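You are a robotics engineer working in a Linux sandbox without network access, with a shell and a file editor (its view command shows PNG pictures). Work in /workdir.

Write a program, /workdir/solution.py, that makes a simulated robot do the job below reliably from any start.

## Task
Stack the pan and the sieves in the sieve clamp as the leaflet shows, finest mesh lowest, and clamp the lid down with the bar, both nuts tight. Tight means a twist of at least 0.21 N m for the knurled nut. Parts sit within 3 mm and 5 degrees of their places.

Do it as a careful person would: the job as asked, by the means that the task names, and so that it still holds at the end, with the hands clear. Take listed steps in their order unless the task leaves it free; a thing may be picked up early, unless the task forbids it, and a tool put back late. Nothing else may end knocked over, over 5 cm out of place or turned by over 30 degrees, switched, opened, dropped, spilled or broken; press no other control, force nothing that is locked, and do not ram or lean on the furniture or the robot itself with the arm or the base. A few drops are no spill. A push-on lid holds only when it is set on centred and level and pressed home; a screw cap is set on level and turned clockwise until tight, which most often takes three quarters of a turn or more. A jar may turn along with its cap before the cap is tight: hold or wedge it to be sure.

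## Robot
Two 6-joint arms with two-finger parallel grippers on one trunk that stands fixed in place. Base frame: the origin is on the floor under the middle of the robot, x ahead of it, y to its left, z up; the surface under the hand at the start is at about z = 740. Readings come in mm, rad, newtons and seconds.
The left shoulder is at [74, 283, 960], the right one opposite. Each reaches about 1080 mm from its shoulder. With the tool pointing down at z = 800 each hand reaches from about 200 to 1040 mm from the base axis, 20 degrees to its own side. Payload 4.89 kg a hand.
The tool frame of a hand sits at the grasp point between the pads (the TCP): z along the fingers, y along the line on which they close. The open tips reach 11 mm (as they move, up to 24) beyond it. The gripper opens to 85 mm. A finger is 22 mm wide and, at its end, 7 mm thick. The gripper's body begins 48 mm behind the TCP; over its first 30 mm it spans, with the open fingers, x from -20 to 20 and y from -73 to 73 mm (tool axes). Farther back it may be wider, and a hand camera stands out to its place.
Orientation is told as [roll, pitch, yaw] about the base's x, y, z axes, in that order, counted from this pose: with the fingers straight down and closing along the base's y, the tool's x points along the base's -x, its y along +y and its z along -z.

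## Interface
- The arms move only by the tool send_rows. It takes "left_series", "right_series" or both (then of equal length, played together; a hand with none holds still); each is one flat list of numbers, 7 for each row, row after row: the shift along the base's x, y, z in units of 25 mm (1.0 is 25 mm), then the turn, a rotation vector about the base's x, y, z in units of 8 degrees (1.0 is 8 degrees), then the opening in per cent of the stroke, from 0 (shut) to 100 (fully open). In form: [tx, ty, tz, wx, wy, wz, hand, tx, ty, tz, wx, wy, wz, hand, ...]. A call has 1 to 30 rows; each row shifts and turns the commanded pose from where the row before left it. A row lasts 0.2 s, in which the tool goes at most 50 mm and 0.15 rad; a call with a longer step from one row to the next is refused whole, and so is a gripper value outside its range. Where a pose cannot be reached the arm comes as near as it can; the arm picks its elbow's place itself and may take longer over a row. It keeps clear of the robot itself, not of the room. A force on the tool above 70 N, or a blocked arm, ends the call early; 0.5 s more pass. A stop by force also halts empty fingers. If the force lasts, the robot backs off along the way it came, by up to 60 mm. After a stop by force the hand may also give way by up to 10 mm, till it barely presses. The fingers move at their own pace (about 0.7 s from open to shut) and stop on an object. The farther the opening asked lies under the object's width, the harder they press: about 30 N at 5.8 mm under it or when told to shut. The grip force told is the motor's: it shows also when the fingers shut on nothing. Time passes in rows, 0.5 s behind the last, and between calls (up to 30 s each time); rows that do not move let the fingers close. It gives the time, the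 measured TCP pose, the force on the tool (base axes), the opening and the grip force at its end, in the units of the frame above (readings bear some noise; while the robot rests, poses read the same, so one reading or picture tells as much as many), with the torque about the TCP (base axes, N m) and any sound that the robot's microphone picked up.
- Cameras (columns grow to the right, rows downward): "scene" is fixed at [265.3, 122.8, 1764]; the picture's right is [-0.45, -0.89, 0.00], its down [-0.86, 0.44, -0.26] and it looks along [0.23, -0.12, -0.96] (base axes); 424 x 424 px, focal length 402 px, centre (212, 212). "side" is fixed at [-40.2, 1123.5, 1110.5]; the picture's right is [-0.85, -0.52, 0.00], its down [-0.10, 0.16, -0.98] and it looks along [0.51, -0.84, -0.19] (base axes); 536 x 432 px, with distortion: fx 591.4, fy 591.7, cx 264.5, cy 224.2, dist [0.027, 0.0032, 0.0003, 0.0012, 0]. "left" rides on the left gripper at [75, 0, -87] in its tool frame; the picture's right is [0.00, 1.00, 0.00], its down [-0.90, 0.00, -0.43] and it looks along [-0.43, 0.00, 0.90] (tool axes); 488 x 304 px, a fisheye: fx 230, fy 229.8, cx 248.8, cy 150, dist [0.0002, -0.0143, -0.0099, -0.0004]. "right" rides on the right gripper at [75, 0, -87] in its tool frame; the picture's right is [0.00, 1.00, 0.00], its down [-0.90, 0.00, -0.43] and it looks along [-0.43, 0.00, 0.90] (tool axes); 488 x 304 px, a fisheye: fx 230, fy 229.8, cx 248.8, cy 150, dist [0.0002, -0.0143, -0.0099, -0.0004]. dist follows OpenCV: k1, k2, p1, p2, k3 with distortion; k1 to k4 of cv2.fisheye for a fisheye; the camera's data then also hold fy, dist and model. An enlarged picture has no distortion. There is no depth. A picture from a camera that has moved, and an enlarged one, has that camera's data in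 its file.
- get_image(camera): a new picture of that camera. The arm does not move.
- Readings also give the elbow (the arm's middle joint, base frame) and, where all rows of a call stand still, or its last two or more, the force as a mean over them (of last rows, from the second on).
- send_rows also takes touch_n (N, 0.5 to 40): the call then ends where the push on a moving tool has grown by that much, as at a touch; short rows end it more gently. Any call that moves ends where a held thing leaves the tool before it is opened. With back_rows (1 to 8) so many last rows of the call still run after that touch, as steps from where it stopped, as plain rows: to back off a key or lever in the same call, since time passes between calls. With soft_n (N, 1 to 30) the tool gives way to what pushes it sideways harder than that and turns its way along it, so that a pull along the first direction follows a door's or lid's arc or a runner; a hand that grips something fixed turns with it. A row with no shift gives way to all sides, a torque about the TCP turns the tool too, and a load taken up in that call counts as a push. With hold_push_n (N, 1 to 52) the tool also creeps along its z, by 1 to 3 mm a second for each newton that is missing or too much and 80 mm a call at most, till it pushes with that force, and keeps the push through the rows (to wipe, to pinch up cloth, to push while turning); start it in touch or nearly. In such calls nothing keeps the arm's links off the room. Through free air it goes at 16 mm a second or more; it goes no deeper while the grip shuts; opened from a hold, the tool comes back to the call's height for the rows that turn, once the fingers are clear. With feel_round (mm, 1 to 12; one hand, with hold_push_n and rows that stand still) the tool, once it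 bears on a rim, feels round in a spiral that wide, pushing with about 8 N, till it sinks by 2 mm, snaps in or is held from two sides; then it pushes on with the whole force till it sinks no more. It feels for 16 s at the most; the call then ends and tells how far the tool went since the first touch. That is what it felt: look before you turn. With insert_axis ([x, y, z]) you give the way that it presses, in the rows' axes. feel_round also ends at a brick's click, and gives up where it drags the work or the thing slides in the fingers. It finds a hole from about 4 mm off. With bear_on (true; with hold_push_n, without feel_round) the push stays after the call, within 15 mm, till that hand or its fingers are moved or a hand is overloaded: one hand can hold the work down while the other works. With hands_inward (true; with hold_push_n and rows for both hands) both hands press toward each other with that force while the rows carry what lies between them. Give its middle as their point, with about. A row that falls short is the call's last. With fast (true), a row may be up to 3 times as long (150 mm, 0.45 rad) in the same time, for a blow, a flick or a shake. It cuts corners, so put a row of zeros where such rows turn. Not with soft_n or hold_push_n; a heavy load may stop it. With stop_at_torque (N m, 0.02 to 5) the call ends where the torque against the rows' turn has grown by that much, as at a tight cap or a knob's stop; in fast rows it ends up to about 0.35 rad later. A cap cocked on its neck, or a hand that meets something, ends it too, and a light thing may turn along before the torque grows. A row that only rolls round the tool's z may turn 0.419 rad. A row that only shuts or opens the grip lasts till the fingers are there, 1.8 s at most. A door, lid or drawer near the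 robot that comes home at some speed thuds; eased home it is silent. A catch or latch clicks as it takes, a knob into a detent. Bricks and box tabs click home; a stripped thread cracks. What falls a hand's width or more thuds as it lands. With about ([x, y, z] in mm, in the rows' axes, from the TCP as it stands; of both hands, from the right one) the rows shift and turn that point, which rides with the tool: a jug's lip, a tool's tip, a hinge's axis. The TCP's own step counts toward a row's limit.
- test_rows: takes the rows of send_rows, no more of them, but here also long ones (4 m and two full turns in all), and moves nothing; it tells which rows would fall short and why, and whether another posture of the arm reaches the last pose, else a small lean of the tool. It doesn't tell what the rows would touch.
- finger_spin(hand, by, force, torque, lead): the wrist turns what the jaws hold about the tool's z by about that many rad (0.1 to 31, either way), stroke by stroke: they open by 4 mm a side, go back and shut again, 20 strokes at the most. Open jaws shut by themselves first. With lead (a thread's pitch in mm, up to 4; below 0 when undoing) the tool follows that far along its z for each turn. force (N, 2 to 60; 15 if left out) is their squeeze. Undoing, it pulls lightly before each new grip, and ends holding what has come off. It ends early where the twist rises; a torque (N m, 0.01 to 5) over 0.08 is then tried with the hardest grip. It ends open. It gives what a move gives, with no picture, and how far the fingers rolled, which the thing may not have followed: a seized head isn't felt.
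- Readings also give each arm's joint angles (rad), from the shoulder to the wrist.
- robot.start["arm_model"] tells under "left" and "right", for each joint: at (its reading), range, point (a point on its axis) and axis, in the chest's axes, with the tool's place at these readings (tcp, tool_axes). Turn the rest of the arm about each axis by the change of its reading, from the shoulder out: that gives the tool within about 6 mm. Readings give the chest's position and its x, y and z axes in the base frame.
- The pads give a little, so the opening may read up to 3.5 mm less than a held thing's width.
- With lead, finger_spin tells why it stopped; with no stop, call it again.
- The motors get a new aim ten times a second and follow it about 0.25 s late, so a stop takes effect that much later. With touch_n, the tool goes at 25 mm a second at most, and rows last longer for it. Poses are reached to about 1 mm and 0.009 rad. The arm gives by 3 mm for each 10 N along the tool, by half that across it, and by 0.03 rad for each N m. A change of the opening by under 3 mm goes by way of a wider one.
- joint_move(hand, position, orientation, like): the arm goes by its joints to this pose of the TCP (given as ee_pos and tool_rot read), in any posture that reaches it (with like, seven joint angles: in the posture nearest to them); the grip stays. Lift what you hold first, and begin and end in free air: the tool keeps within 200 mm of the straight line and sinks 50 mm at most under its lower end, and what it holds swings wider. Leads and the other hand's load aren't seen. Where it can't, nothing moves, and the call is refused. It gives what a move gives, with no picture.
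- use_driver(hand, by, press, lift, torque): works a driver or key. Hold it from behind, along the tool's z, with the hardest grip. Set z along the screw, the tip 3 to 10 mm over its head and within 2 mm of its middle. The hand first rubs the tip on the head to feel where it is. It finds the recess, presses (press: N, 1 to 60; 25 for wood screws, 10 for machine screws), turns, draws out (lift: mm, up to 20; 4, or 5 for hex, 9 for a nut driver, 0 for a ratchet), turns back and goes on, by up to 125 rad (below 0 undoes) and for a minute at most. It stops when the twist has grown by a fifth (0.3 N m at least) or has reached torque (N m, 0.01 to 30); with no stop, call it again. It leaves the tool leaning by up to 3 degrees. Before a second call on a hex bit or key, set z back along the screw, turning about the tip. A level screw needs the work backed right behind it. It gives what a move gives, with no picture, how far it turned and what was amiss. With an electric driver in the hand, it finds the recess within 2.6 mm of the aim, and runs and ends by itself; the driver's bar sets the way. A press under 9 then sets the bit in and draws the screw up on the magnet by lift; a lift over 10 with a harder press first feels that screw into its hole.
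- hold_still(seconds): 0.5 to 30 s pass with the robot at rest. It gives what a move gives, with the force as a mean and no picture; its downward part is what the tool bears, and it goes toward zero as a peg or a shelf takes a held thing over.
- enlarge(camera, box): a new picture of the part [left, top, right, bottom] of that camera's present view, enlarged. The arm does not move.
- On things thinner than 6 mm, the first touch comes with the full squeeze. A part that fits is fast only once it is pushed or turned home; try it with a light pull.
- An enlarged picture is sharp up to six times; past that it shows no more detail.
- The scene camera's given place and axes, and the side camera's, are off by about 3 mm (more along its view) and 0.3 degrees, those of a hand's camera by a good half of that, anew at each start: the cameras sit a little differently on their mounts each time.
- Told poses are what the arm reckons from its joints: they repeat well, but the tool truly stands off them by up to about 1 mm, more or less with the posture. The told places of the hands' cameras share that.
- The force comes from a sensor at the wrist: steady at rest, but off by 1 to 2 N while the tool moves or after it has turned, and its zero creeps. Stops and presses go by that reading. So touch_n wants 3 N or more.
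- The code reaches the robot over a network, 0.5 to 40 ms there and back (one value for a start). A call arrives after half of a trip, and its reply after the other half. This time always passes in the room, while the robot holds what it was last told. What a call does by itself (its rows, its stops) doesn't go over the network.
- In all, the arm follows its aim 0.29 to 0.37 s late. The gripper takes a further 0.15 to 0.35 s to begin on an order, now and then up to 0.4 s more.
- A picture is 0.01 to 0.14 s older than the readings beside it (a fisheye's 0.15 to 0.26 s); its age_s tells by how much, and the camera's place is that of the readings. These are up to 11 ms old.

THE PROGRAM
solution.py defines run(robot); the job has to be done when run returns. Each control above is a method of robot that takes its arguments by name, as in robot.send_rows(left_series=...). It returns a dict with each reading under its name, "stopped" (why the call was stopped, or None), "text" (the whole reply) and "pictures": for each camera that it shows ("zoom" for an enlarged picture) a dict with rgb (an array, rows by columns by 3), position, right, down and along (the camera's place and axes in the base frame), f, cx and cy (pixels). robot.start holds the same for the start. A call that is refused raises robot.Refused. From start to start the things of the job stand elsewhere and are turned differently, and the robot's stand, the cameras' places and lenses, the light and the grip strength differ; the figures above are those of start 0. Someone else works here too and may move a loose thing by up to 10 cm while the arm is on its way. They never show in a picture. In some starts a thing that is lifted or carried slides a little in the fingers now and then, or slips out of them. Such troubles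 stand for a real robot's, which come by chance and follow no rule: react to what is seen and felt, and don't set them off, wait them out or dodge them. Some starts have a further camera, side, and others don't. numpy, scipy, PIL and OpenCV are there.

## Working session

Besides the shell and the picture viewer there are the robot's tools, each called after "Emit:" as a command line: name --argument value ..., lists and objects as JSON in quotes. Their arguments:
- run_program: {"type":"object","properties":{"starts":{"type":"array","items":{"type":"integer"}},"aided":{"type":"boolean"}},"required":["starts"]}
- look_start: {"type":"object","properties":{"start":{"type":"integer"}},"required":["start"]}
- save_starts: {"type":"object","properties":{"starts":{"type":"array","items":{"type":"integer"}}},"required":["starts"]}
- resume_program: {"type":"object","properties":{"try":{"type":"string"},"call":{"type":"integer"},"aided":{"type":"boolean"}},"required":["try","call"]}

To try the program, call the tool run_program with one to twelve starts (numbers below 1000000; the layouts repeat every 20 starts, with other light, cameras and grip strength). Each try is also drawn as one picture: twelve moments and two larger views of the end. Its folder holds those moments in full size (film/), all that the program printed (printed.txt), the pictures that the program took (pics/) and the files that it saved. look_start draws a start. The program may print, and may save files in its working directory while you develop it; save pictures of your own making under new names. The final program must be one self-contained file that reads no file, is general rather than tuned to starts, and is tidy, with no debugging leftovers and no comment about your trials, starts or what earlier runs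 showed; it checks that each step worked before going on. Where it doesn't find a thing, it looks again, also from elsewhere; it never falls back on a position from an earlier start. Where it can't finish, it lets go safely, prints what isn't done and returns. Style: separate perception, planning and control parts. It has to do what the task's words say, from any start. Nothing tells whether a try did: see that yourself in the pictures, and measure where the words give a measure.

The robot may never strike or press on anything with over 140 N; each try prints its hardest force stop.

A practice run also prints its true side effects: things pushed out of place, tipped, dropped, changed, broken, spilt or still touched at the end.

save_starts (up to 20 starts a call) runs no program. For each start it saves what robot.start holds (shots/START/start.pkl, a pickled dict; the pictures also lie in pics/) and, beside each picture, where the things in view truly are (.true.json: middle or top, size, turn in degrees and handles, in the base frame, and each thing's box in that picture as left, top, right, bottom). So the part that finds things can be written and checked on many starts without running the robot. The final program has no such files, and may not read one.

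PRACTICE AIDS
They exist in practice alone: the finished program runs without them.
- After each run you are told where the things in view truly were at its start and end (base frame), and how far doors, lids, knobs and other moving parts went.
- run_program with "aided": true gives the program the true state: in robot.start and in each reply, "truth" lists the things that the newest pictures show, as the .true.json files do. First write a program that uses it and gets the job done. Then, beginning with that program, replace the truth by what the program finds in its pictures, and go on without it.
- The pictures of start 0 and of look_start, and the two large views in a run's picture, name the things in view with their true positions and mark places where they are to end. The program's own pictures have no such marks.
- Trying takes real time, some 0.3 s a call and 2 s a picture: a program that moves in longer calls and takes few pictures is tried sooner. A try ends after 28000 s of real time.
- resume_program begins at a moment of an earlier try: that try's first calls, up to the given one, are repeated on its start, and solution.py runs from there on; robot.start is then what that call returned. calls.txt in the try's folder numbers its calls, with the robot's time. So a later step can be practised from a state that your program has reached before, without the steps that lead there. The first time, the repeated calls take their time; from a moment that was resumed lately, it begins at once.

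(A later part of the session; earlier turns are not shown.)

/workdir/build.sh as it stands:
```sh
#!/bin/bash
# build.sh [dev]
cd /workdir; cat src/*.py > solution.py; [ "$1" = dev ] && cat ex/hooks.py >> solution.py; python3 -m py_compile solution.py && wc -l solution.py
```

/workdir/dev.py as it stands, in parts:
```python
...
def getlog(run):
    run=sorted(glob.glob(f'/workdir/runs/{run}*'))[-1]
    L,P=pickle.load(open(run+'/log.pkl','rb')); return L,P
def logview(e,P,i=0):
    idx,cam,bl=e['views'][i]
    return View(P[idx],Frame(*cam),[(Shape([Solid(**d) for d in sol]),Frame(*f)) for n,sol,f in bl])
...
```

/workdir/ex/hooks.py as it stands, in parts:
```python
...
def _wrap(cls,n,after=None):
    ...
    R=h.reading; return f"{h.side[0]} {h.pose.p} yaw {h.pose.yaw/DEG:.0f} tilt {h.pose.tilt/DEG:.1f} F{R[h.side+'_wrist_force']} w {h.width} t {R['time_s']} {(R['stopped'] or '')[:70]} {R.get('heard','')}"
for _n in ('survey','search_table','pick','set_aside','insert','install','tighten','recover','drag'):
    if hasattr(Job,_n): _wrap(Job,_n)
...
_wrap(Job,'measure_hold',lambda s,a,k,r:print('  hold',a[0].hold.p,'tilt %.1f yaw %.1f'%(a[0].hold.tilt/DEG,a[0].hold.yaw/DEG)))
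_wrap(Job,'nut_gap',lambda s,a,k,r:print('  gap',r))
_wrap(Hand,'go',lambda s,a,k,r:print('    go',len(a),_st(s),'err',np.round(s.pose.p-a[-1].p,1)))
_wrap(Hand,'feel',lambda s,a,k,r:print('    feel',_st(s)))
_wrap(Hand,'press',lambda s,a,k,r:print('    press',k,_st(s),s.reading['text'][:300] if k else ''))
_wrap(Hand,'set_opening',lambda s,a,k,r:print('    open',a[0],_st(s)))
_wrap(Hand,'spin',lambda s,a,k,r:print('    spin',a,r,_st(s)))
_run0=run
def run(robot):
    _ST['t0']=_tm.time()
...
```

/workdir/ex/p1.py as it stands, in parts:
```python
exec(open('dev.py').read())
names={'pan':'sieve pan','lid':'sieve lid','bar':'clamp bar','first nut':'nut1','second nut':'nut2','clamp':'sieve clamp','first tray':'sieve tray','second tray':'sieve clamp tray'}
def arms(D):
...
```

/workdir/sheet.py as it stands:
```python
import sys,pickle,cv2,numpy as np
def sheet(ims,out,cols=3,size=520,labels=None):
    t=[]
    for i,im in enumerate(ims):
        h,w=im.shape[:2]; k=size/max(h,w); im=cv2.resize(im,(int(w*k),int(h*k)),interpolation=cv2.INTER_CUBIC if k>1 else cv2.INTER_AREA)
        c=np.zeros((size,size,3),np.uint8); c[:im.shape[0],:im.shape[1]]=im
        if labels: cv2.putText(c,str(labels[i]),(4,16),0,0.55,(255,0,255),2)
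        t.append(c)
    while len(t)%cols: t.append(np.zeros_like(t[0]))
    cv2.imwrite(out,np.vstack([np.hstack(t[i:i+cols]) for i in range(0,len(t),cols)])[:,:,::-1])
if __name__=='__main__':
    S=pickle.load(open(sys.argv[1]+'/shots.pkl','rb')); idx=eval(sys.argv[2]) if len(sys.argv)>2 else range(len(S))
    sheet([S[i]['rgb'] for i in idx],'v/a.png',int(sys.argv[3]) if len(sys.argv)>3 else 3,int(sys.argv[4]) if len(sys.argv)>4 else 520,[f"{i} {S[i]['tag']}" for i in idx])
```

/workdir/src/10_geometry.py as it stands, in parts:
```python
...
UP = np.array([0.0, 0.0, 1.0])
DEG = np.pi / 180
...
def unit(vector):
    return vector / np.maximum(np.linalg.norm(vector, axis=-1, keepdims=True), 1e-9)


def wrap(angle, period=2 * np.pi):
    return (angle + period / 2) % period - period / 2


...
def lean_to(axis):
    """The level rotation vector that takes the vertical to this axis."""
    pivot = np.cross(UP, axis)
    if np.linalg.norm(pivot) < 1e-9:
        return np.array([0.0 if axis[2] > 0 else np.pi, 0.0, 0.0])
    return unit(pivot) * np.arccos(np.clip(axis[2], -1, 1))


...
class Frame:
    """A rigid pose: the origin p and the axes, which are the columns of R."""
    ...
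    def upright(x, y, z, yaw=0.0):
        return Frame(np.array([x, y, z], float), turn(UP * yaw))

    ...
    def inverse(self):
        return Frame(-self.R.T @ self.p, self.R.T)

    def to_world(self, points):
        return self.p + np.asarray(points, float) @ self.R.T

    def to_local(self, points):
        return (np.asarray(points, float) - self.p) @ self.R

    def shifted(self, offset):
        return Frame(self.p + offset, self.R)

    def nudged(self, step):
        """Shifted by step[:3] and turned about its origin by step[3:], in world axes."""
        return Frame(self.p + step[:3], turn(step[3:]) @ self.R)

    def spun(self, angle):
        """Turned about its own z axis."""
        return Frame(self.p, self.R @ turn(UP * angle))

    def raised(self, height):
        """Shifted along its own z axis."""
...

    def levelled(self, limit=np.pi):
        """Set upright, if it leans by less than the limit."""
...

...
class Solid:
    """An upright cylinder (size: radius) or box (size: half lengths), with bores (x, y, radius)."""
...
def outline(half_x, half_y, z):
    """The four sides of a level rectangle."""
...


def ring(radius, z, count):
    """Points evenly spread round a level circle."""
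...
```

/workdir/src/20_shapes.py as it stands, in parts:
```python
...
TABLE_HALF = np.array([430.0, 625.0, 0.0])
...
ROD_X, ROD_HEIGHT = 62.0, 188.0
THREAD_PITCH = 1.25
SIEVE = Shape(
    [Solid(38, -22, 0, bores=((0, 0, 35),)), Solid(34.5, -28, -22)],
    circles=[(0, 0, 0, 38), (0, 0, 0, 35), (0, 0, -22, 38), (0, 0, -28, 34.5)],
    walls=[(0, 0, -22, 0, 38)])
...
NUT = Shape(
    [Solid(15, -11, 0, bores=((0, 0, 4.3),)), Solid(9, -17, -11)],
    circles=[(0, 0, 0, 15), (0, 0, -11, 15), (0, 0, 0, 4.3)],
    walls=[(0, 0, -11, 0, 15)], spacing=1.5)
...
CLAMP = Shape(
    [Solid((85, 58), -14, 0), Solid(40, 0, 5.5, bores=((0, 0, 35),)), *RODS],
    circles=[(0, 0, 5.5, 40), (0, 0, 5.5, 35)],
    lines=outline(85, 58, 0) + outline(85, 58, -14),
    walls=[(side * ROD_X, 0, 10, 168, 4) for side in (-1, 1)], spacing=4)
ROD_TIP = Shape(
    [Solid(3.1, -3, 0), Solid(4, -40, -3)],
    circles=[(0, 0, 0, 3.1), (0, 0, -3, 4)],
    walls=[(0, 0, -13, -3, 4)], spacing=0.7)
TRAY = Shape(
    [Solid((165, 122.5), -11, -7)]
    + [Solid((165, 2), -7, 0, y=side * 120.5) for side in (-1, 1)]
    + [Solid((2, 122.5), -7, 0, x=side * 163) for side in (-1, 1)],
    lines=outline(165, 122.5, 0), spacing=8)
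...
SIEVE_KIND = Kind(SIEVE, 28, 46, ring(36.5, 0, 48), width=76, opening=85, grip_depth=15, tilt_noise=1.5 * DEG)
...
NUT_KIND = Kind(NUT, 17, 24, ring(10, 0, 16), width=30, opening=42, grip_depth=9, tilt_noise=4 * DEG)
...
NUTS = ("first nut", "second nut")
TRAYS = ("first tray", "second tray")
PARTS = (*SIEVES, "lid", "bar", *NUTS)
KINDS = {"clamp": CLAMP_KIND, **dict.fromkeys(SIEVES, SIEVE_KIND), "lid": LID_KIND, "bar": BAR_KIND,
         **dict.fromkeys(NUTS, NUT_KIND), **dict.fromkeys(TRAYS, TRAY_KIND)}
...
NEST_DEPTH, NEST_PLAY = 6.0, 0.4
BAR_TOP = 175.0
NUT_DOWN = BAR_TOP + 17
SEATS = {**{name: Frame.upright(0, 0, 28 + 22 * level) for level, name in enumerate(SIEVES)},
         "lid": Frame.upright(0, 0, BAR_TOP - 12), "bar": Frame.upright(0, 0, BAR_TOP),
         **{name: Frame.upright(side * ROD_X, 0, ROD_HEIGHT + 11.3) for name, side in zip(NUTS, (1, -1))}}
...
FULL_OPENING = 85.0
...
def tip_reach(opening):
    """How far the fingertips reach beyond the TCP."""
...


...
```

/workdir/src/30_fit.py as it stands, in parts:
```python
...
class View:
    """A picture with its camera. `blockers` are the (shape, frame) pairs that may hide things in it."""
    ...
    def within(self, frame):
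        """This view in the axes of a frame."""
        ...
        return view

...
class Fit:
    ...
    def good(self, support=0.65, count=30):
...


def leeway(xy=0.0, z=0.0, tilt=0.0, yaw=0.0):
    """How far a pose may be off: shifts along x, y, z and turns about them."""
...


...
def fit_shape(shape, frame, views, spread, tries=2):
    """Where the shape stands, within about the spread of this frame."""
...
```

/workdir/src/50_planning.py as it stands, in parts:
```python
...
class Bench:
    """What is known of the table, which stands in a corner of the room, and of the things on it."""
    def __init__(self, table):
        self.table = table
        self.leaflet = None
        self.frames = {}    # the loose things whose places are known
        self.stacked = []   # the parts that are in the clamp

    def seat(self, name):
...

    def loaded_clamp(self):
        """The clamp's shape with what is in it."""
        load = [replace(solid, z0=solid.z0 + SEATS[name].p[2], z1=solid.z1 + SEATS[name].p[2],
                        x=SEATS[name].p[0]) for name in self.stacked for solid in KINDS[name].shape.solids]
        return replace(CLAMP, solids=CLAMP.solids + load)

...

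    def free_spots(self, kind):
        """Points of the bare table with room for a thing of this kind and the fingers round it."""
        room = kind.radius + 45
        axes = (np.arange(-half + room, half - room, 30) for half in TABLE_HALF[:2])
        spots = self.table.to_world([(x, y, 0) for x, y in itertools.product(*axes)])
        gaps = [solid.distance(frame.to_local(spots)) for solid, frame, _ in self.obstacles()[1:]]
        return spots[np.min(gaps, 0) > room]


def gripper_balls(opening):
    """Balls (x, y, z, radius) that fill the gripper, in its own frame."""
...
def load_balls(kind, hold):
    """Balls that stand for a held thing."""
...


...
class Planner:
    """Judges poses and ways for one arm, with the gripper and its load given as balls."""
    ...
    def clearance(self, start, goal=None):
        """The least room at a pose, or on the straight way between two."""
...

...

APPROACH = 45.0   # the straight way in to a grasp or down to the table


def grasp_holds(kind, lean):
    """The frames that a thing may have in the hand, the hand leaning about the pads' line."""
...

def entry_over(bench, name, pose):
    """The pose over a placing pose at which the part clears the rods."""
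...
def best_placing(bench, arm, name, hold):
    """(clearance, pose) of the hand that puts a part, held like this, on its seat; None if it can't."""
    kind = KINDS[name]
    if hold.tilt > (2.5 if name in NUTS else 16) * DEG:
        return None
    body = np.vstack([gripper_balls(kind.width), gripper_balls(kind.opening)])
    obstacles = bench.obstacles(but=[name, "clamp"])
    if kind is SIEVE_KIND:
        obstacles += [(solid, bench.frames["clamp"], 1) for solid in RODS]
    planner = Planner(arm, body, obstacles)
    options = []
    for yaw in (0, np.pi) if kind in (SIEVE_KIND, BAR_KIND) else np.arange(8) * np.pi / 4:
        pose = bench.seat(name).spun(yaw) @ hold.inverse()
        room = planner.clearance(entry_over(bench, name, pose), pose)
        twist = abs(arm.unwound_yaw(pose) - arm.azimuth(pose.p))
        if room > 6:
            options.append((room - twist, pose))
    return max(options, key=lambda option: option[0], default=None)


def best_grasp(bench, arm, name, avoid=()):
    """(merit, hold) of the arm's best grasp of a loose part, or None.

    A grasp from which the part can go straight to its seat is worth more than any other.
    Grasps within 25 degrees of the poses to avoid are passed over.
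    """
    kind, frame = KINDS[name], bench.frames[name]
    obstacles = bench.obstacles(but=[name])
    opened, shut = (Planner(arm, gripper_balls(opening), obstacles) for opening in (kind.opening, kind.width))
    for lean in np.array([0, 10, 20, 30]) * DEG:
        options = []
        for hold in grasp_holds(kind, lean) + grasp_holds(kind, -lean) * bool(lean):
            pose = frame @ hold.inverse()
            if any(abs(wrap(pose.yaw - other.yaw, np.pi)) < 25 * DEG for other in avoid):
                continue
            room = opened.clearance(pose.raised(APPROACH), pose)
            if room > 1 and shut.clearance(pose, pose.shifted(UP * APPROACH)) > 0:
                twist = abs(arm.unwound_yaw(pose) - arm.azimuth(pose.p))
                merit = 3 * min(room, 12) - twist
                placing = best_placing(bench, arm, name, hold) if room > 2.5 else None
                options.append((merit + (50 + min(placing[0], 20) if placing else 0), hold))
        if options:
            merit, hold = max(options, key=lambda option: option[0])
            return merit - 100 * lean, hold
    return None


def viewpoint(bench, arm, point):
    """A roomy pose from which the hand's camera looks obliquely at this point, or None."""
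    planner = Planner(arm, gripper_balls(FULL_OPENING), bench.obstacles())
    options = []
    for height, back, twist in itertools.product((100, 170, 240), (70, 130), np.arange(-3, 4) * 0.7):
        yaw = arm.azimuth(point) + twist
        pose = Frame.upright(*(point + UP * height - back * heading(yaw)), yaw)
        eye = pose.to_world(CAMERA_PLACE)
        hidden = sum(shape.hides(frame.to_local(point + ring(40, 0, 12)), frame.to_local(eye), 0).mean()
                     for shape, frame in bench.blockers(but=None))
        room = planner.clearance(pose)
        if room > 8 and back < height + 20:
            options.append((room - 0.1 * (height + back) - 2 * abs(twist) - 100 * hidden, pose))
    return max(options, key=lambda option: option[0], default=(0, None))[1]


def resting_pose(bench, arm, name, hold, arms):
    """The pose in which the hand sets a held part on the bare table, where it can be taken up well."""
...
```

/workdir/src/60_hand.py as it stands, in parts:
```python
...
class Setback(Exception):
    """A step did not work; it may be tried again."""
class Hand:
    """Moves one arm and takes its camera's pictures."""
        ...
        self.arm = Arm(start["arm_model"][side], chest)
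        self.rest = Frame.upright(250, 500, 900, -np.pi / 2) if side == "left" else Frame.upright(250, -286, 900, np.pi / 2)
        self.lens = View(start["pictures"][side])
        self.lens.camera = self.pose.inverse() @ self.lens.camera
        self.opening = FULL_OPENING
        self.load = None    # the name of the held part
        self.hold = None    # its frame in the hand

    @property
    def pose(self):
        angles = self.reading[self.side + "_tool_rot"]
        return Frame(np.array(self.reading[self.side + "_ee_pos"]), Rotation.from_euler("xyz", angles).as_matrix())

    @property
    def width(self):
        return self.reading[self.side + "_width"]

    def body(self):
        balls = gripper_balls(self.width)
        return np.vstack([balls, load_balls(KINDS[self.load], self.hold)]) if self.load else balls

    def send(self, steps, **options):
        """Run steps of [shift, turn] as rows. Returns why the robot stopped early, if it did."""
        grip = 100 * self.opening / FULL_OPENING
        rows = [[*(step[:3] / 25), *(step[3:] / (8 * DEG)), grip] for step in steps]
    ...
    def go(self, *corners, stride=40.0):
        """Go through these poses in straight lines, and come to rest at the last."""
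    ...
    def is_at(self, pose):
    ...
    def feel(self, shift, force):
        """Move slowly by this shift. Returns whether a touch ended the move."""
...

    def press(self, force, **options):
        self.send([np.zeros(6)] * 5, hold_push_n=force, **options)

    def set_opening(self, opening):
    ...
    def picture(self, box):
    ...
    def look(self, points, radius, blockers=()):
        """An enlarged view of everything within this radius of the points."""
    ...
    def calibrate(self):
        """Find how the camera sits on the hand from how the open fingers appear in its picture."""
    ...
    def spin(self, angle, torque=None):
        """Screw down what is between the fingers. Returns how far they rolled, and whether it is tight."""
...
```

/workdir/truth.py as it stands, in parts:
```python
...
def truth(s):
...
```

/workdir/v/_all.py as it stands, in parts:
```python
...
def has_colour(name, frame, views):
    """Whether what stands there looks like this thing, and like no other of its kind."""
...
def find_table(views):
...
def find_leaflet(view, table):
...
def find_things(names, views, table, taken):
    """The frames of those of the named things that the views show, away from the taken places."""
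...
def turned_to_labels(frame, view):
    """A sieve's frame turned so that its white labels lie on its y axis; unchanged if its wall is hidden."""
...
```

View /workdir/v/a.png

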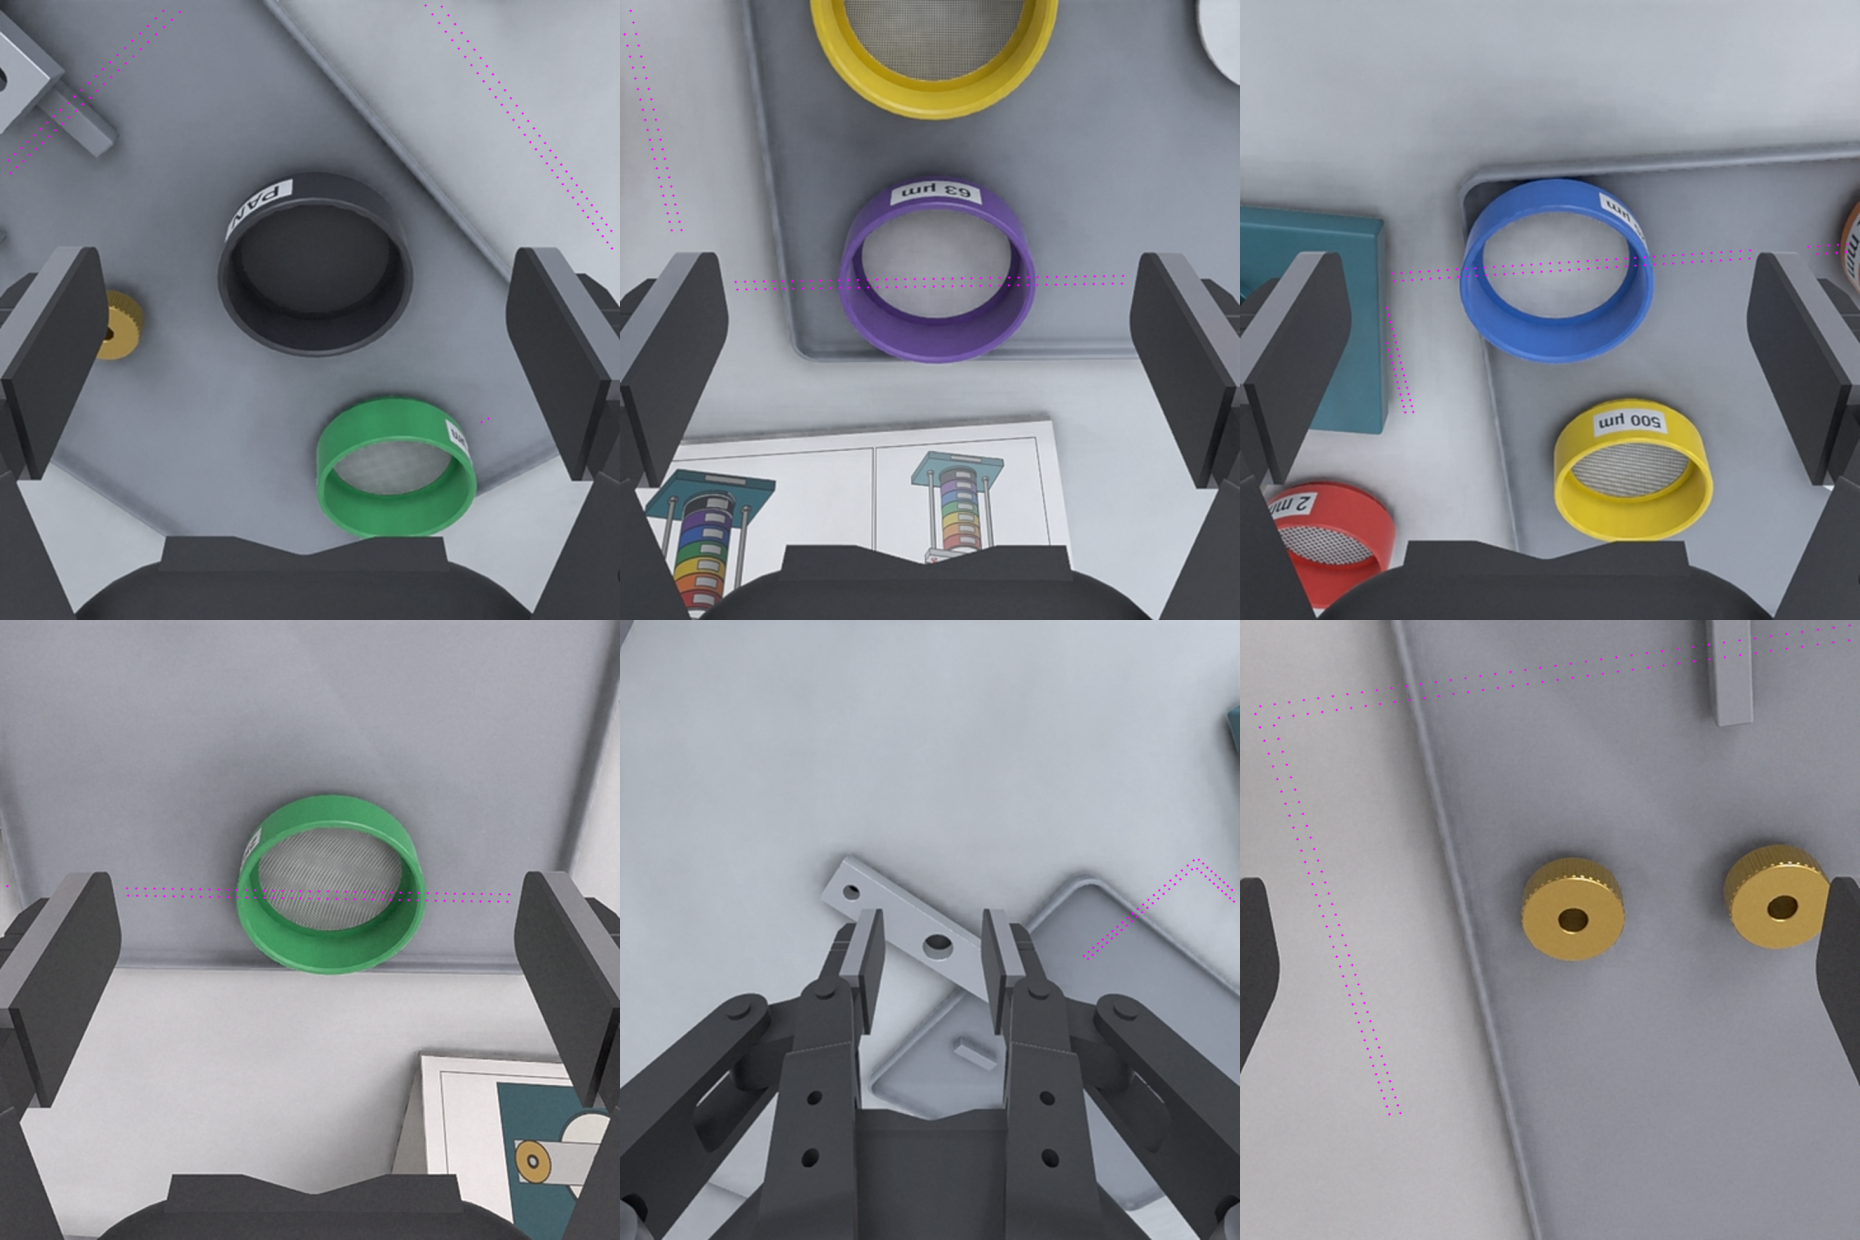

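```bash
cd /workdir && cat > ex/tr.py <<'EOF'
exec(open('dev.py').read())
L,P=getlog('015'); T=truth(0)
rng=np.random.default_rng(1)
for name,TR in (('outer',replace(TRAY,spacing=4)),('both',replace(TRAY,spacing=4,lines=outline(165,122.5,0)+outline(161,118.5,0))),('foot',replace(TRAY,spacing=4,lines=outline(165,122.5,-2)+outline(161,118.5,-7)))):
  print(name)
  for i,n in [(3,1),(10,0),(17,0),(24,1),(31,0),(38,0),(55,0),(62,1),(73,1),(80,1)]:
    e=L[i]; v=logview(e,P); t=T[('sieve tray','sieve clamp tray')[n]]
    tr=Frame.upright(*t['centre'][:2],751,t['yaw']*DEG+np.pi/2)
    out=[]
    for k in range(2):
        g=tr.nudged(np.array([*rng.uniform(-9,9,2),0,0,0,rng.uniform(-.01,.01)]))
        f=fit_shape(TR,g,[v],leeway(xy=14,yaw=0.02),tries=1)
        out.append(f"{(g.p-tr.p)[:2].round(0)} -> {(f.frame.p-tr.p)[:2].round(1)} {wrap(f.frame.yaw-tr.yaw)/DEG:.1f} {f.support:.2f}/{f.count}")
    print('  ',i,' | '.join(out))
EOF
python3 ex/tr.py
```

```text
outer
   3 [0. 8.] -> [ 6.4 -2.9] -0.2 1.00/39 | [ 8. -3.] -> [ 6.4 -2.9] -0.2 1.00/39
   10 [ 6. -2.] -> [ 4.6 -0.1] -0.5 0.84/79 | [-9.  5.] -> [-6.9  5.2] -0.3 0.73/75
   17 [-3.  5.] -> [ 1.6 -2.7] -0.3 0.77/70 | [-1. -7.] -> [-0.9 -6.2] -0.5 0.74/72
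   24 [-5. -4.] -> [  1.7 -10. ] -0.1 0.94/72 | [-4. -0.] -> [  1.7 -10. ] -0.1 0.94/72
   31 [8. 4.] -> [8.2 2.3] -0.3 1.00/54 | [-4. -6.] -> [-3.7  2.8] -0.3 1.00/54
   38 [ 0. -7.] -> [ 2.1 -3.1] -0.2 0.96/73 | [5. 2.] -> [ 2.1 -3.1] -0.2 0.96/73
   55 [-8.  1.] -> [-8.4 -2.4] -0.4 1.00/45 | [-8.  3.] -> [-8.1 -2.4] -0.4 1.00/44
   62 [ 2. -4.] -> [ 2.7 -5.9] -0.0 0.87/45 | [0. 0.] -> [-1.2 -0.4] -0.0 0.90/51
   73 [-6.  6.] -> [-5.7 -0.8] -0.3 0.98/45 | [ 5. -6.] -> [4.6 0.3] -0.2 0.93/45
   80 [-6. -8.] -> [-6.6  1.9] 0.2 1.00/10 | [7. 7.] -> [6.9 3. ] -0.1 1.00/10
both
   3 [-4. -9.] -> [ 2.6 -3.2] -0.1 0.67/78 | [4. 6.] -> [ 4.9 -3. ] -0.1 0.70/81
   10 [-5.  3.] -> [-3.   2.5] -0.3 0.77/151 | [ 8. -6.] -> [ 0.3 -1.6] -0.4 0.75/156
   17 [ 7. -1.] -> [-2.3 -1.3] -0.2 0.58/140 | [-9.  3.] -> [-2.3 -1.3] -0.2 0.58/140
   24 [6. 7.] -> [ 1.8 -6. ] -0.1 0.85/143 | [-5.  5.] -> [ 1.7 -6. ] -0.1 0.85/142
   31 [ 6. -8.] -> [ 6.2 -1.7] -0.4 0.79/108 | [-6. -2.] -> [-6.  -1.2] -0.4 0.77/108
   38 [ 3. -6.] -> [ 2.  -4.6] -0.2 0.61/144 | [-9. -4.] -> [-8.9 -2.9] -0.3 0.68/150
   55 [-7.  2.] -> [-7.1  1.6] -0.4 0.75/88 | [4. 3.] -> [4.1 3.1] -0.4 0.81/90
   62 [7. 2.] -> [-1.3 -2.7] 0.0 0.86/94 | [-3.  1.] -> [-1.4 -2.9] -0.1 0.86/94
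   73 [ 9. -5.] -> [ 8.8 -3.3] -0.2 0.83/90 | [-8. -4.] -> [-7.6 -5. ] -0.2 0.82/90
   80 [ 4. -7.] -> [ 3.1 -1.7] -0.2 1.00/17 | [-1.  3.] -> [-1.3  2. ] -0.1 0.58/24
foot
   3 [2. 6.] -> [ 1.2 -3.7] -0.2 1.00/39 | [-2. -1.] -> [ 1.3 -3.7] -0.2 1.00/39
   10 [-7. -5.] -> [ 7.3 -4.1] -0.3 0.96/80 | [-3. -3.] -> [10.4 -4.1] -0.4 0.95/81
   17 [8. 5.] -> [  2.3 -10.5] -0.2 0.72/72 | [5. 2.] -> [ 2.4 -8.3] -0.2 0.79/72
   24 [3. 0.] -> [ 4.3 -2. ] -0.1 0.76/85 | [-0. -5.] -> [-0.7 -4.9] -0.9 0.66/80
   31 [0. 5.] -> [-0.2 -3.4] -0.3 1.00/56 | [5. 0.] -> [ 4.7 -3.6] -0.3 1.00/55
   38 [ 8. -2.] -> [3.3 3.6] -0.2 0.92/74 | [ 6. -7.] -> [3.3 3.7] -0.2 0.92/74
   55 [-6. -2.] -> [-5.4  4.3] -0.4 1.00/46 | [ 6. -2.] -> [6.4 3.8] -0.4 1.00/46
   62 [2. 3.] -> [3.2 2.6] -0.0 0.93/55 | [-3. -2.] -> [ 0.7 -6.4] 0.0 0.87/47
   73 [-5.  9.] -> [-3.9 -6.3] -0.2 0.93/46 | [-3.  3.] -> [-1.7 -6.1] -0.3 0.96/47
   80 [-2.  0.] -> [-1.6 -5.6] -0.4 1.00/11 | [-0.  8.] -> [ 1.3 -5.1] -0.2 1.00/11
```

```bash
cd /workdir && cat > ex/edit.py <<'EOF'
def sub(path, pairs):
    s=open(path).read()
    for a,b in pairs:
        assert s.count(a)==1,(path,a,s.count(a))
        s=s.replace(a,b)
    open(path,'w').write(s)
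def cut(path,start,end,new):
    s=open(path).read(); i=s.index(start); j=s.index(end,i) if end else len(s)
    open(path,'w').write(s[:i]+new+s[j:])
EOF
python3 - <<'EOF'
exec(open('ex/edit.py').read())
sub('src/50_planning.py',[
("""        self.stacked = []   # the parts that are in the clamp
""","""        self.surveyed = {}  # those known only from the scene camera, as it saw them
        self.stacked = []   # the parts that are in the clamp

    def note(self, name, frame):
        \"\"\"Enter a place measured from near by. It also tells how far the scene camera is off there.\"\"\"
        if name in self.surveyed:
            error = (frame.p - self.surveyed.pop(name).p) * [1, 1, 0]
            self.frames.update({other: seen.shifted(error) for other, seen in self.surveyed.items()})
        self.frames[name] = frame
"""),
("""    def free_spots(self, kind):""","""    def travel_obstacles(self):
        \"\"\"The obstacles, and the layer over the table in which a loose thing may lie unnoticed.\"\"\"
        return self.obstacles() + [(Solid(TABLE_HALF[:2], 0, 36), self.table, 2)]

    def free_spots(self, kind):"""),
("""    if hold.tilt > (2.5 if name in NUTS else 16) * DEG:""","""    if hold.tilt > (kind.tilt_noise if name in NUTS else 16 * DEG):"""),
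("""                merit = 3 * min(room, 12) - twist
""","""                hides_labels = kind is SIEVE_KIND and abs(wrap(hold.yaw, np.pi)) < 25 * DEG
                merit = 3 * min(room, 12) - twist - 20 * hides_labels
"""),
("""def viewpoint(bench, arm, point):""","""def best_drag(bench, arm, name, arms):
    \"\"\"(pose, shift) by which the fingertips, pressed on a part, slide it to where it can be grasped.\"\"\"
    kind, frame = KINDS[name], bench.frames[name]
    obstacles, opening = bench.obstacles(but=[name]), kind.width - DRAG_OVERLAP
    planner = Planner(arm, gripper_balls(opening), obstacles)
    top = frame.raised(max(solid.z1 for solid in kind.shape.solids) + tip_reach(opening))
    poses = [top.spun(hold.yaw).levelled() for hold in grasp_holds(kind, 0.0)]
    flanks = load_balls(kind, frame.raised(3))[:, :3]

    def gap(shift):
        return min(weight * solid.distance(place.to_local(flanks + shift)).min() for solid, place, weight in obstacles)

    trial, least = copy.copy(bench), min(gap(0) - 0.5, 3)
    for distance in (15, 30, 50, 80):
        options = []
        for shift in ring(distance, 0, 16):
            if all(gap(share * shift) > least for share in np.linspace(0, 1, distance // 3)):
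                trial.frames = {**bench.frames, name: frame.shifted(shift)}
                grasps = [grasp[0] for other in arms if (grasp := best_grasp(trial, other, name))]
                pose = max(poses, key=lambda pose: planner.clearance(pose, pose.shifted(shift)))
                if max(grasps, default=0) > 20 and planner.clearance(pose, pose.shifted(shift)) > 1:
                    options.append((max(grasps), pose, shift))
        if options:
            return max(options, key=lambda option: option[0])[1:]
    return None


def viewpoint(bench, arm, point):"""),
("""APPROACH = 45.0   # the straight way in to a grasp or down to the table
""","""APPROACH = 45.0       # the straight way in to a grasp or down to the table
DRAG_OVERLAP = 10.0   # by which the fingers are narrower than a part that they press on
"""),
])
sub('src/60_hand.py',[
("""        balls = gripper_balls(self.width)
        return np.vstack([balls, load_balls(KINDS[self.load], self.hold)]) if self.load else balls
""","""        if self.load:
            return np.vstack([gripper_balls(self.width), load_balls(KINDS[self.load], self.hold)])
        return np.vstack([gripper_balls(self.width), gripper_balls(self.opening)])
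"""),
("""    def press(self, force, **options):
        self.send([np.zeros(6)] * 5, hold_push_n=force, **options)
""","""    def press(self, force, shift=(0, 0, 0), **options):
        \"\"\"Push along the fingers with this force, while sliding by the shift.\"\"\"
        count = max(5, int(np.linalg.norm(shift) / 3))
        self.send([np.append(shift, [0, 0, 0]) / count] * count, hold_push_n=force, **options)
"""),
])
EOF
cat > src/70_job.py <<'EOF'
# ======================================================================================
# Control: the job
# ======================================================================================

ATTEMPTS = 8
TIGHTENING_TORQUE = 0.32


class Job:
    def __init__(self, robot):
        self.robot = robot
        self.hands = [Hand(robot, side) for side in ("left", "right")]
        self.arms = [hand.arm for hand in self.hands]
        self.calibrated = [hand for hand in self.hands if hand.calibrate()]
        self.bench = Bench(find_table([View(robot.start["pictures"][camera]) for camera in ("scene", "left", "right")]))
        self.survey_due = True
        self.failed_grasps = []
        self.tight = []

    # ---- Moving about ----

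    def bring(self, hand, goal):
        """Take a hand to a pose, with the other one out of the way."""
        for other in self.hands:
            if other is not hand:
                self.park(other)
        hand.travel(goal, self.bench.travel_obstacles())

    def park(self, hand):
        if not hand.is_at(hand.rest):
            hand.travel(hand.rest, self.bench.travel_obstacles())

    # ---- Finding things ----

    def survey(self):
        """Find all loose things anew, by the scene camera with the arms out of its way."""
        bench = self.bench
        for hand in self.hands:
            self.park(hand)
        whole = View(self.robot.get_image(camera="scene")["pictures"]["scene"])
        bench.leaflet = find_leaflet(whole, bench.table) or bench.leaflet
        tile = whole.size // 3 + 8
        corners = itertools.product(*(np.linspace(0, room, 3).astype(int) for room in whole.size - tile))
        boxes = [[int(side) for side in (*corner, *(corner + tile))] for corner in corners]
        views = [View(self.robot.enlarge(camera="scene", box=box)["pictures"]["zoom"]) for box in boxes]
        bench.frames = {}
        self.take_in(views)
        bench.surveyed = dict(bench.frames)
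        self.survey_due = False

    def missing(self):
        elsewhere = [*self.bench.frames, *self.bench.stacked, *(hand.load for hand in self.hands)]
        return [name for name in KINDS if name not in elsewhere]

    def take_in(self, views):
        """Note where the views show things whose places are not known, the clamp first."""
        bench, own = self.bench, [list(view.blockers) for view in views]
        for names in (["clamp"], list(KINDS)):
            for view, blockers in zip(views, own):
                view.blockers = blockers + bench.blockers(but=None)
            taken = [frame.p for name, frame in bench.frames.items() if name not in TRAYS]
            wanted = [name for name in self.missing() if name in names]
            bench.frames.update(find_things(wanted, views, bench.table, taken))

    def search_table(self, name):
        """Look for a thing that the scene camera does not show, from over the table."""
        for x, y in itertools.product((-260, -20), (-400, -130, 130, 400)):
            pose = Frame.upright(*self.bench.table.to_world([x, y, 290]))
            for hand in self.hands[::1 if pose.p[1] > 0 else -1]:
                if Planner(hand.arm, hand.body(), self.bench.obstacles()).clearance(pose) > 15:
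                    self.bring(hand, pose)
                    self.take_in([hand.look(pose.p + [70, 0, -290], 280)])
                    break
            if name in self.bench.frames:
                return
        raise self.not_there(name)

    def ensure_known(self, name):
        if self.survey_due:
            self.survey()
        for wanted in ("clamp", name):
            if wanted in self.missing():
                self.search_table(wanted)

    def not_there(self, name):
        self.survey_due = True
        return Setback(f"the {name} is not where it was looked for")

    def refit(self, name, view, spread):
        """Measure a thing that is within the spread of where it is thought to be."""
        bench, kind = self.bench, KINDS[name]
        spread[5] *= bool(kind.period)
        fit = fit_shape(bench.shape(name), bench.frames[name], [view], spread)
        if not fit.good(0.55 if name == "clamp" else 0.65) or not has_colour(name, fit.frame, [view]):
            raise self.not_there(name)
        frame = fit.frame.levelled(kind.tilt_noise)
        bench.note(name, turned_to_labels(frame, view) if kind is SIEVE_KIND else frame)

    def inspect(self, name):
        """Measure a loose part from near by, if possible with the hand that is to take it."""
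        bench, kind = self.bench, KINDS[name]
        for hand in [hand for _, hand, _ in self.grasps(name)] + self.hands:
            pose = viewpoint(bench, hand.arm, bench.frames[name].p)
            if pose:
                hand.opening = FULL_OPENING
                self.bring(hand, pose)
                if hand not in self.calibrated and hand.calibrate():
                    self.calibrated.append(hand)
                view = hand.look(bench.frames[name].p, kind.radius + 30, bench.blockers(but=name))
                return self.refit(name, view, leeway(xy=16, z=9, tilt=0.1 if kind is SIEVE_KIND else 0.3, yaw=0.1))
        raise Setback(f"the {name} is out of reach")

    # ---- Picking up and setting down ----

    def grasps(self, name):
        """(merit, hand, hold) for each hand that can take a part, the best first."""
        options = []
        for hand in self.hands:
            grasp = best_grasp(self.bench, hand.arm, name, self.failed_grasps)
            if grasp:
                options.append((grasp[0] + 8 * (not hand.is_at(hand.rest)), hand, grasp[1]))
        return sorted(options, key=lambda option: -option[0])

    def drag(self, name):
        """Slide a part that has no room round it to where it has."""
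        bench, kind = self.bench, KINDS[name]
        for hand in self.hands:
            plan = best_drag(bench, hand.arm, name, self.arms)
            if plan:
                pose, shift = plan
                hand.opening = kind.width - DRAG_OVERLAP
                self.bring(hand, pose.raised(APPROACH))
                hand.feel(-UP * (APPROACH + 6), 4)
                hand.press(6, shift)
                hand.go(hand.pose.raised(APPROACH), stride=15)
                bench.frames[name] = bench.frames[name].shifted(shift)
                return
        self.failed_grasps = []
        raise Setback(f"there is no room for the fingers round the {name}")

    def hover(self, name):
        """Take the best hand over a part. Returns the hand and the hold that it is to have."""
        bench, kind = self.bench, KINDS[name]
        self.inspect(name)
        for _ in range(4):
            if not (grasps := self.grasps(name)):
                self.drag(name)
                self.inspect(name)
                continue
            _, hand, hold = grasps[0]
            hand.opening = kind.opening
            self.bring(hand, (bench.frames[name] @ hold.inverse()).raised(APPROACH))
            view = hand.look(bench.frames[name].p, kind.radius + 8, bench.blockers(but=name))
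            self.refit(name, view, leeway(xy=3, z=4, tilt=0.04, yaw=0.03))
            if abs(wrap((bench.frames[name] @ hold.inverse()).yaw - hand.pose.yaw)) < 5 * DEG:
                return hand, hold
        raise Setback(f"no grasp of the {name} was found")

    def pick(self, name):
        """Take up a loose part and measure how it lies in the hand. Returns that hand."""
        bench, kind = self.bench, KINDS[name]
        hand, hold = self.hover(name)
        grasp = bench.frames[name] @ hold.inverse()
        hand.go(grasp.raised(APPROACH - 10))
        if hand.feel(grasp.p - hand.pose.p, 5) and np.linalg.norm(grasp.p - hand.pose.p) > 2:
            self.failed_grasps.append(grasp)
            raise Setback(f"the fingers met something on the way to the {name}")
        hand.set_opening(0)
        if abs(hand.width - kind.width) > 4.5:
            raise Setback(f"the fingers did not close on the {name}")
        hand.load, hand.hold = name, hold
        del bench.frames[name]
        self.failed_grasps = []
        hand.go(hand.pose.shifted(UP * APPROACH), stride=12)
        self.measure_hold(hand)
        return hand

    def measure_hold(self, hand, view=None):
        """Find how the held part lies in the hand now. The pads leave it free only in their own plane."""
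        kind = KINDS[hand.load]
        view = (view or hand.look(hand.held.p, kind.radius + 6)).within(hand.pose)
        square = hand.hold.nudged(-np.array([0, 0, 0, lean_to(hand.hold.axis)[0], 0, 0]))
        for slide, swing in ((3, 0.05), (12, 0.4)):
            spread = np.array([slide, 1, slide, 0, swing, 0.01 * bool(kind.period)])
            fit = fit_shape(kind.shape, square, [view], spread)
            if fit.good(0.75):
                hold = fit.frame.levelled(kind.tilt_noise)
                hand.hold = turned_to_labels(hold, view) if kind is SIEVE_KIND else hold
                return
        raise Setback(f"the {hand.load} cannot be made out in the hand")

    def release(self, hand):
        """Open the fingers round the held part and draw them up clear of it."""
        hand.set_opening(KINDS[hand.load].opening)
        hand.go(hand.pose.raised(APPROACH), stride=15)

    def set_aside(self, hand):
        """Set the held part on the bare table, from where it can be taken up better."""
        bench, name = self.bench, hand.load
        pose = resting_pose(bench, hand.arm, name, hand.hold, self.arms)
        if pose is None:
            raise Setback(f"there is no free place for the {name}")
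        self.bring(hand, pose.shifted(UP * APPROACH))
        hand.feel(-UP * (APPROACH + 8), 4)
        if hand.pose.p[2] > pose.p[2] + 10:
            self.survey_due = True
            raise Setback(f"something lies where the {name} was to be set down")
        bench.frames[name] = pose @ hand.hold
        self.release(hand)

    # ---- Putting parts into the clamp ----

    def placing(self, hand):
        option = best_placing(self.bench, hand.arm, hand.load, hand.hold)
        if option is None:
            raise Setback(f"the {hand.load} cannot be put in as it is held")
        return option[1]

    def check_clamp(self, hand):
        """Measure the clamp from above: by its plate, then more finely by the tip of the nearer rod."""
        bench = self.bench
        held = [(KINDS[hand.load].shape, hand.held)] if hand.load else []
        view = hand.look(np.vstack([bench.frames["clamp"].p + ring(95, 0, 8), bench.rod_tip(hand.eye).p]), 20, held)
        self.refit("clamp", view, leeway(xy=14, yaw=0.06))
        tip = bench.rod_tip(hand.eye)
        fit = fit_shape(ROD_TIP, tip, [view], leeway(xy=4))
        if fit.good():
            bench.frames["clamp"] = bench.frames["clamp"].shifted(fit.frame.p - tip.p)

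    def sight_seat(self, hand):
        """How far the held part's seat is off its expected place. The hold is measured in the same picture."""
        bench, name, kind = self.bench, hand.load, KINDS[hand.load]
        if name in NUTS:
            shape, mark, radius = ROD_TIP, bench.rod_tip(bench.seat(name).p), 12
        elif name == "bar":
            shape, mark, radius = ROD_TIP, bench.rod_tip(hand.eye), 12
        elif name == "pan":
            shape, mark, radius = CLAMP, bench.frames["clamp"], 50
        else:
            shape, mark, radius = SIEVE, bench.seat(bench.stacked[-1]), 40
        view = hand.look(np.vstack([mark.p + ring(radius, 0, 8), hand.held.p + ring(kind.radius - 6, 0, 8)]), 8)
        self.measure_hold(hand, view)
        view.blockers.append((kind.shape, hand.held))
        fit = fit_shape(shape, mark, [view], leeway(xy=4))
        if not fit.good(0.55, 20):
            raise Setback(f"the seat of the {name} cannot be made out")
        offset = fit.frame.p - mark.p
        if shape is SIEVE:   # the play is used to keep the stack on the clamp's axis
            offset -= unit(offset) * min(np.linalg.norm(offset), NEST_PLAY)
        return offset

    def insert(self, hand):
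        """Put the held part on its seat, still holding it. Returns that seat."""
        bench, name = self.bench, hand.load
        aside = hand.pose.R[:, 1] * 0
        entry = entry_over(bench, name, self.placing(hand))
        if name == "bar":   # it would hide the rods from the camera
            aside = entry.R[:, 1] * 32 * np.sign(entry.R[:, 1] @ (hand.arm.base - entry.p))
        self.bring(hand, entry.shifted(aside))
        self.check_clamp(hand)
        drop = ROD_HEIGHT - BAR_TOP + 12 if name == "bar" else NEST_DEPTH
        for _ in range(3):
            entry = entry_over(bench, name, self.placing(hand)).shifted(aside)
            over = self.placing(hand).shifted(aside + UP * (drop + (14 if name == "bar" else 33)))
            hand.go(*([entry, over] if hand.pose.p[2] > over.p[2] + 10 else [over]))
            offset = self.sight_seat(hand)
            pose = self.placing(hand).shifted(offset)
            hand.go(pose.shifted(UP * (drop + 12)), pose.shifted(UP * (drop + 3)), stride=15)
            hand.feel(-UP * (drop + 5), 5)
            hand.press(8)
            if hand.pose.p[2] - pose.p[2] > 2.5:
                hand.press(8, feel_round=2.5)
            if hand.pose.p[2] - pose.p[2] < 2.5:
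                return bench.seat(name).shifted(offset)
            hand.go(hand.pose.shifted(UP * (drop + 6)), stride=12)
        raise Setback(f"the {name} does not go down on its seat")

    def check_seated(self, hand, name, seat):
        """Look whether a part that was let go sits where it should; if it doesn't, it is loose again."""
        kind = KINDS[name]
        fit = fit_shape(kind.shape, seat, [hand.look(seat.p, kind.radius + 8)],
                        leeway(xy=5, z=6, tilt=0.12, yaw=0.03 * bool(kind.period)))
        if not fit.good():
            raise self.not_there(name)
        if np.linalg.norm(fit.frame.p - seat.p) > 3 or fit.frame.tilt > 4 * DEG:
            self.bench.frames[name] = fit.frame
            raise Setback(f"the {name} sits askew")

    def install(self, name):
        hand = next((hand for hand in self.hands if hand.load == name), None)
        self.ensure_known(name)
        for _ in range(3):
            hand = hand or self.pick(name)
            if best_placing(self.bench, hand.arm, name, hand.hold):
                break
            self.set_aside(hand)
            hand = None
        else:
            raise Setback(f"the {name} could not be taken in a way that suits its seat")
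        seat = self.insert(hand)
        if name in NUTS:
            self.run_down(hand, name)
        else:
            self.release(hand)
            self.check_seated(hand, name, seat)
        self.bench.stacked.append(name)

    # ---- The nuts ----

    def find_nut(self, hand, name):
        """From over a nut on its rod, measure it. Returns its frame and its height over the bar."""
        travel = SEATS[name].p[2] - NUT_DOWN
        middle = self.bench.seat(name).raised(-travel / 2)
        fit = fit_shape(NUT, middle, [hand.look(middle.p, 32)], leeway(xy=4, z=travel))
        if not fit.good():
            raise self.not_there(name)
        return fit.frame, fit.frame.p[2] - middle.p[2] + travel / 2

    def run_down(self, hand, name):
        """Screw a nut from the rod's tip to just over the bar."""
        travel = SEATS[name].p[2] - NUT_DOWN
        hand.spin((travel - 0.3) / THREAD_PITCH * 2 * np.pi)
        hand.go(hand.pose.raised(APPROACH), stride=15)
        self.find_nut(hand, name)

    def tighten(self, name):
        bench = self.bench
        hold = grasp_holds(NUT_KIND, 0.0)[0]
        options = [(placing[0] + 20 * (not hand.is_at(hand.rest)), placing[1], hand) for hand in self.hands
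                   if (placing := best_placing(bench, hand.arm, name, hold))]
        if not options:
            raise Setback(f"the {name} is out of reach")
        _, pose, hand = max(options, key=lambda option: option[0])
        hand.opening = NUT_KIND.opening
        self.bring(hand, pose.raised(APPROACH - 8))
        nut, _ = self.find_nut(hand, name)
        grasp = nut @ (bench.seat(name).inverse() @ pose)
        hand.go(grasp.raised(20))
        hand.feel(grasp.p - hand.pose.p, 5)
        _, tight = hand.spin(25, TIGHTENING_TORQUE)
        hand.go(hand.pose.raised(APPROACH), stride=15)
        _, gap = self.find_nut(hand, name)
        if not tight or gap > 2.5:
            raise Setback(f"the {name} is not tight on the bar")
        self.tight.append(name)

    # ---- The whole ----

    def back_off(self):
        """After a setback, get the hands free of whatever they touch."""
        for hand in self.hands:
            if not hand.is_at(hand.rest):
                if not hand.load:
                    hand.set_opening(min(max(hand.width, 30) + 10, FULL_OPENING))
                hand.go(hand.pose.shifted(UP * 25), stride=12)
        self.survey_due |= any(name in PARTS for name in self.missing())

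    def persist(self, step, name):
        """Do a step, and do it again after a setback."""
        for attempt in range(ATTEMPTS):
            try:
                if attempt:
                    self.back_off()
                return step(name)
            except (Setback, self.robot.Refused) as setback:
                print(f"{name}: {setback}")
        raise Setback(f"gave up on the {name}")

    def work(self):
        for name in PARTS:
            self.persist(self.install, name)
        for name in (*NUTS[::-1], NUTS[1]):
            self.persist(self.tighten, name)

    def leave(self, side):
        """Set down what a hand still holds, and take it away from the work."""
        hand = next(hand for hand in self.hands if hand.side == side)
        if hand.load:
            self.set_aside(hand)
        self.park(hand)

    def undone(self):
        return ([f"the {name} is not in the clamp" for name in PARTS if name not in self.bench.stacked]
                + [f"the {name} is not tight" for name in NUTS if name not in self.tight])


def run(robot):
    job = Job(robot)
    for step, arguments in ((job.work, ()), (job.persist, (job.leave, "left")), (job.persist, (job.leave, "right"))):
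        try:
            step(*arguments)
        except Setback as setback:
            print(setback)
    print("Not done: " + "; ".join(job.undone()) if job.undone() else "Done.")
EOF
python3 - <<'EOF'
exec(open('ex/edit.py').read())
sub('src/50_planning.py',[("""    def loaded_clamp(self):""","""    def rod_tip(self, point):
        \"\"\"The frame at the tip of the rod that is nearer to this point.\"\"\"
        side = np.sign(self.frames["clamp"].to_local(point)[0]) or 1
        return self.frames["clamp"] @ Frame.upright(side * ROD_X, 0, ROD_HEIGHT)

    def loaded_clamp(self):""")])
sub('src/60_hand.py',[("""    def body(self):""","""    @property
    def held(self):
        return self.pose @ self.hold

    @property
    def eye(self):
        return self.pose.to_world(self.lens.camera.p)

    def body(self):""")])
sub('src/70_job.py',[("aside = hand.pose.R[:, 1] * 0","aside = np.zeros(3)")])
sub('ex/hooks.py',[("'tighten','recover','drag')","'tighten','back_off','drag')"),
("_wrap(Job,'nut_gap',lambda s,a,k,r:print('  gap',r))","_wrap(Job,'find_nut',lambda s,a,k,r:print('  gap %.1f'%r[1]))\n_wrap(Job,'sight_seat',lambda s,a,k,r:print('  offset',r))"),
("s.reading['text'][:300] if k else ''","''"),
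("_run0=run\n","""_work0=Job.work
def _probe(job):
    _work0(job)
    if not PROBE: return
    hand=next(h for h in job.hands if not h.is_at(h.rest))
    for name,tqs in ((NUTS[0],(0.25,0.4)),(NUTS[1],(0.25,0.4,0.6))):
        hold=grasp_holds(NUT_KIND,0.0)[0]; pl=best_placing(job.bench,hand.arm,name,hold)
        if not pl: continue
        pose=pl[1]; job.bring(hand,pose.raised(APPROACH-8)); nut,_=job.find_nut(hand,name)
        grasp=nut@(job.bench.seat(name).inverse()@pose); hand.go(grasp.raised(20),grasp); hand.set_opening(0)
        for tq in tqs:
            y0=hand.pose.yaw; st=hand.send([np.array([0,0,0,0,0,-0.03])]*20,stop_at_torque=tq)
            print('PROBE',name,tq,'turned %.1f'%(wrap(hand.pose.yaw-y0)/DEG),hand.reading[hand.side+'_torque'],hand.reading[hand.side+'_grasp_force'],st)
            hand.set_opening(42); hand.set_opening(0)
        hand.set_opening(42); hand.go(hand.pose.raised(APPROACH)); job.find_nut(hand,name)
PROBE=True
Job.work=_probe
_run0=run
""")])
EOF
./build.sh dev; cat ex/p1.py | head -30
```

```text
1579 solution.py
exec(open('dev.py').read())
names={'pan':'sieve pan','lid':'sieve lid','bar':'clamp bar','first nut':'nut1','second nut':'nut2','clamp':'sieve clamp','first tray':'sieve tray','second tray':'sieve clamp tray'}
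def arms(D):
    chest=Frame(np.array(D['chest position']),np.array(D['chest axes']).T)
    return {h:Arm(D['arm_model'][h],chest) for h in ('left','right')}
if __name__=='__main__':
  D=pickle.load(open('shots/6/start.pkl','rb')); A=arms(D)
  for h,a in A.items():
    print(vars(a)); T=toolframe(D,h); ok,b=a.posture(T.p[None],T.R[None]); print(ok,b[0,6],D[h+'_elbow'])
  T=toolframe({'right_ee_pos':(756.4,-368.4,917.2),'right_tool_rot':[0.045,-0.248,1.293]},'right')
  ok,b=A['right'].posture(T.p[None],T.R[None]); print(ok,b[0,:,1]-b[0,:,3])
  for s in range(100,120):
    S=load(s); T=truth(s-100); t0=time.time()
    tb=find_table([View(S[i]) for i in (4,1,3)]); B=Bench(tb); B.leaflet=find_leaflet(View(S[4]),tb)
    for n in KINDS:
        t=T[names.get(n,n)]; z=t['foot_top_z'][0] if not t['tilt'] else t['centre'][2]-t['size'][2]/2
        B.frames[n]=Frame.upright(*t['centre'][:2],z+KINDS[n].height,t['yaw']*DEG)
    out=[]
    for n in PARTS:
        r={h:best_grasp(B,a,n) for h,a in A.items()}; out.append('/'.join('-' if v is None else f'{v[0]:.0f}' for v in r.values()))
        B.frames.pop(n); B.stacked.append(n)
    print(s,' '.join(out),'t %.1f'%(time.time()-t0))
```

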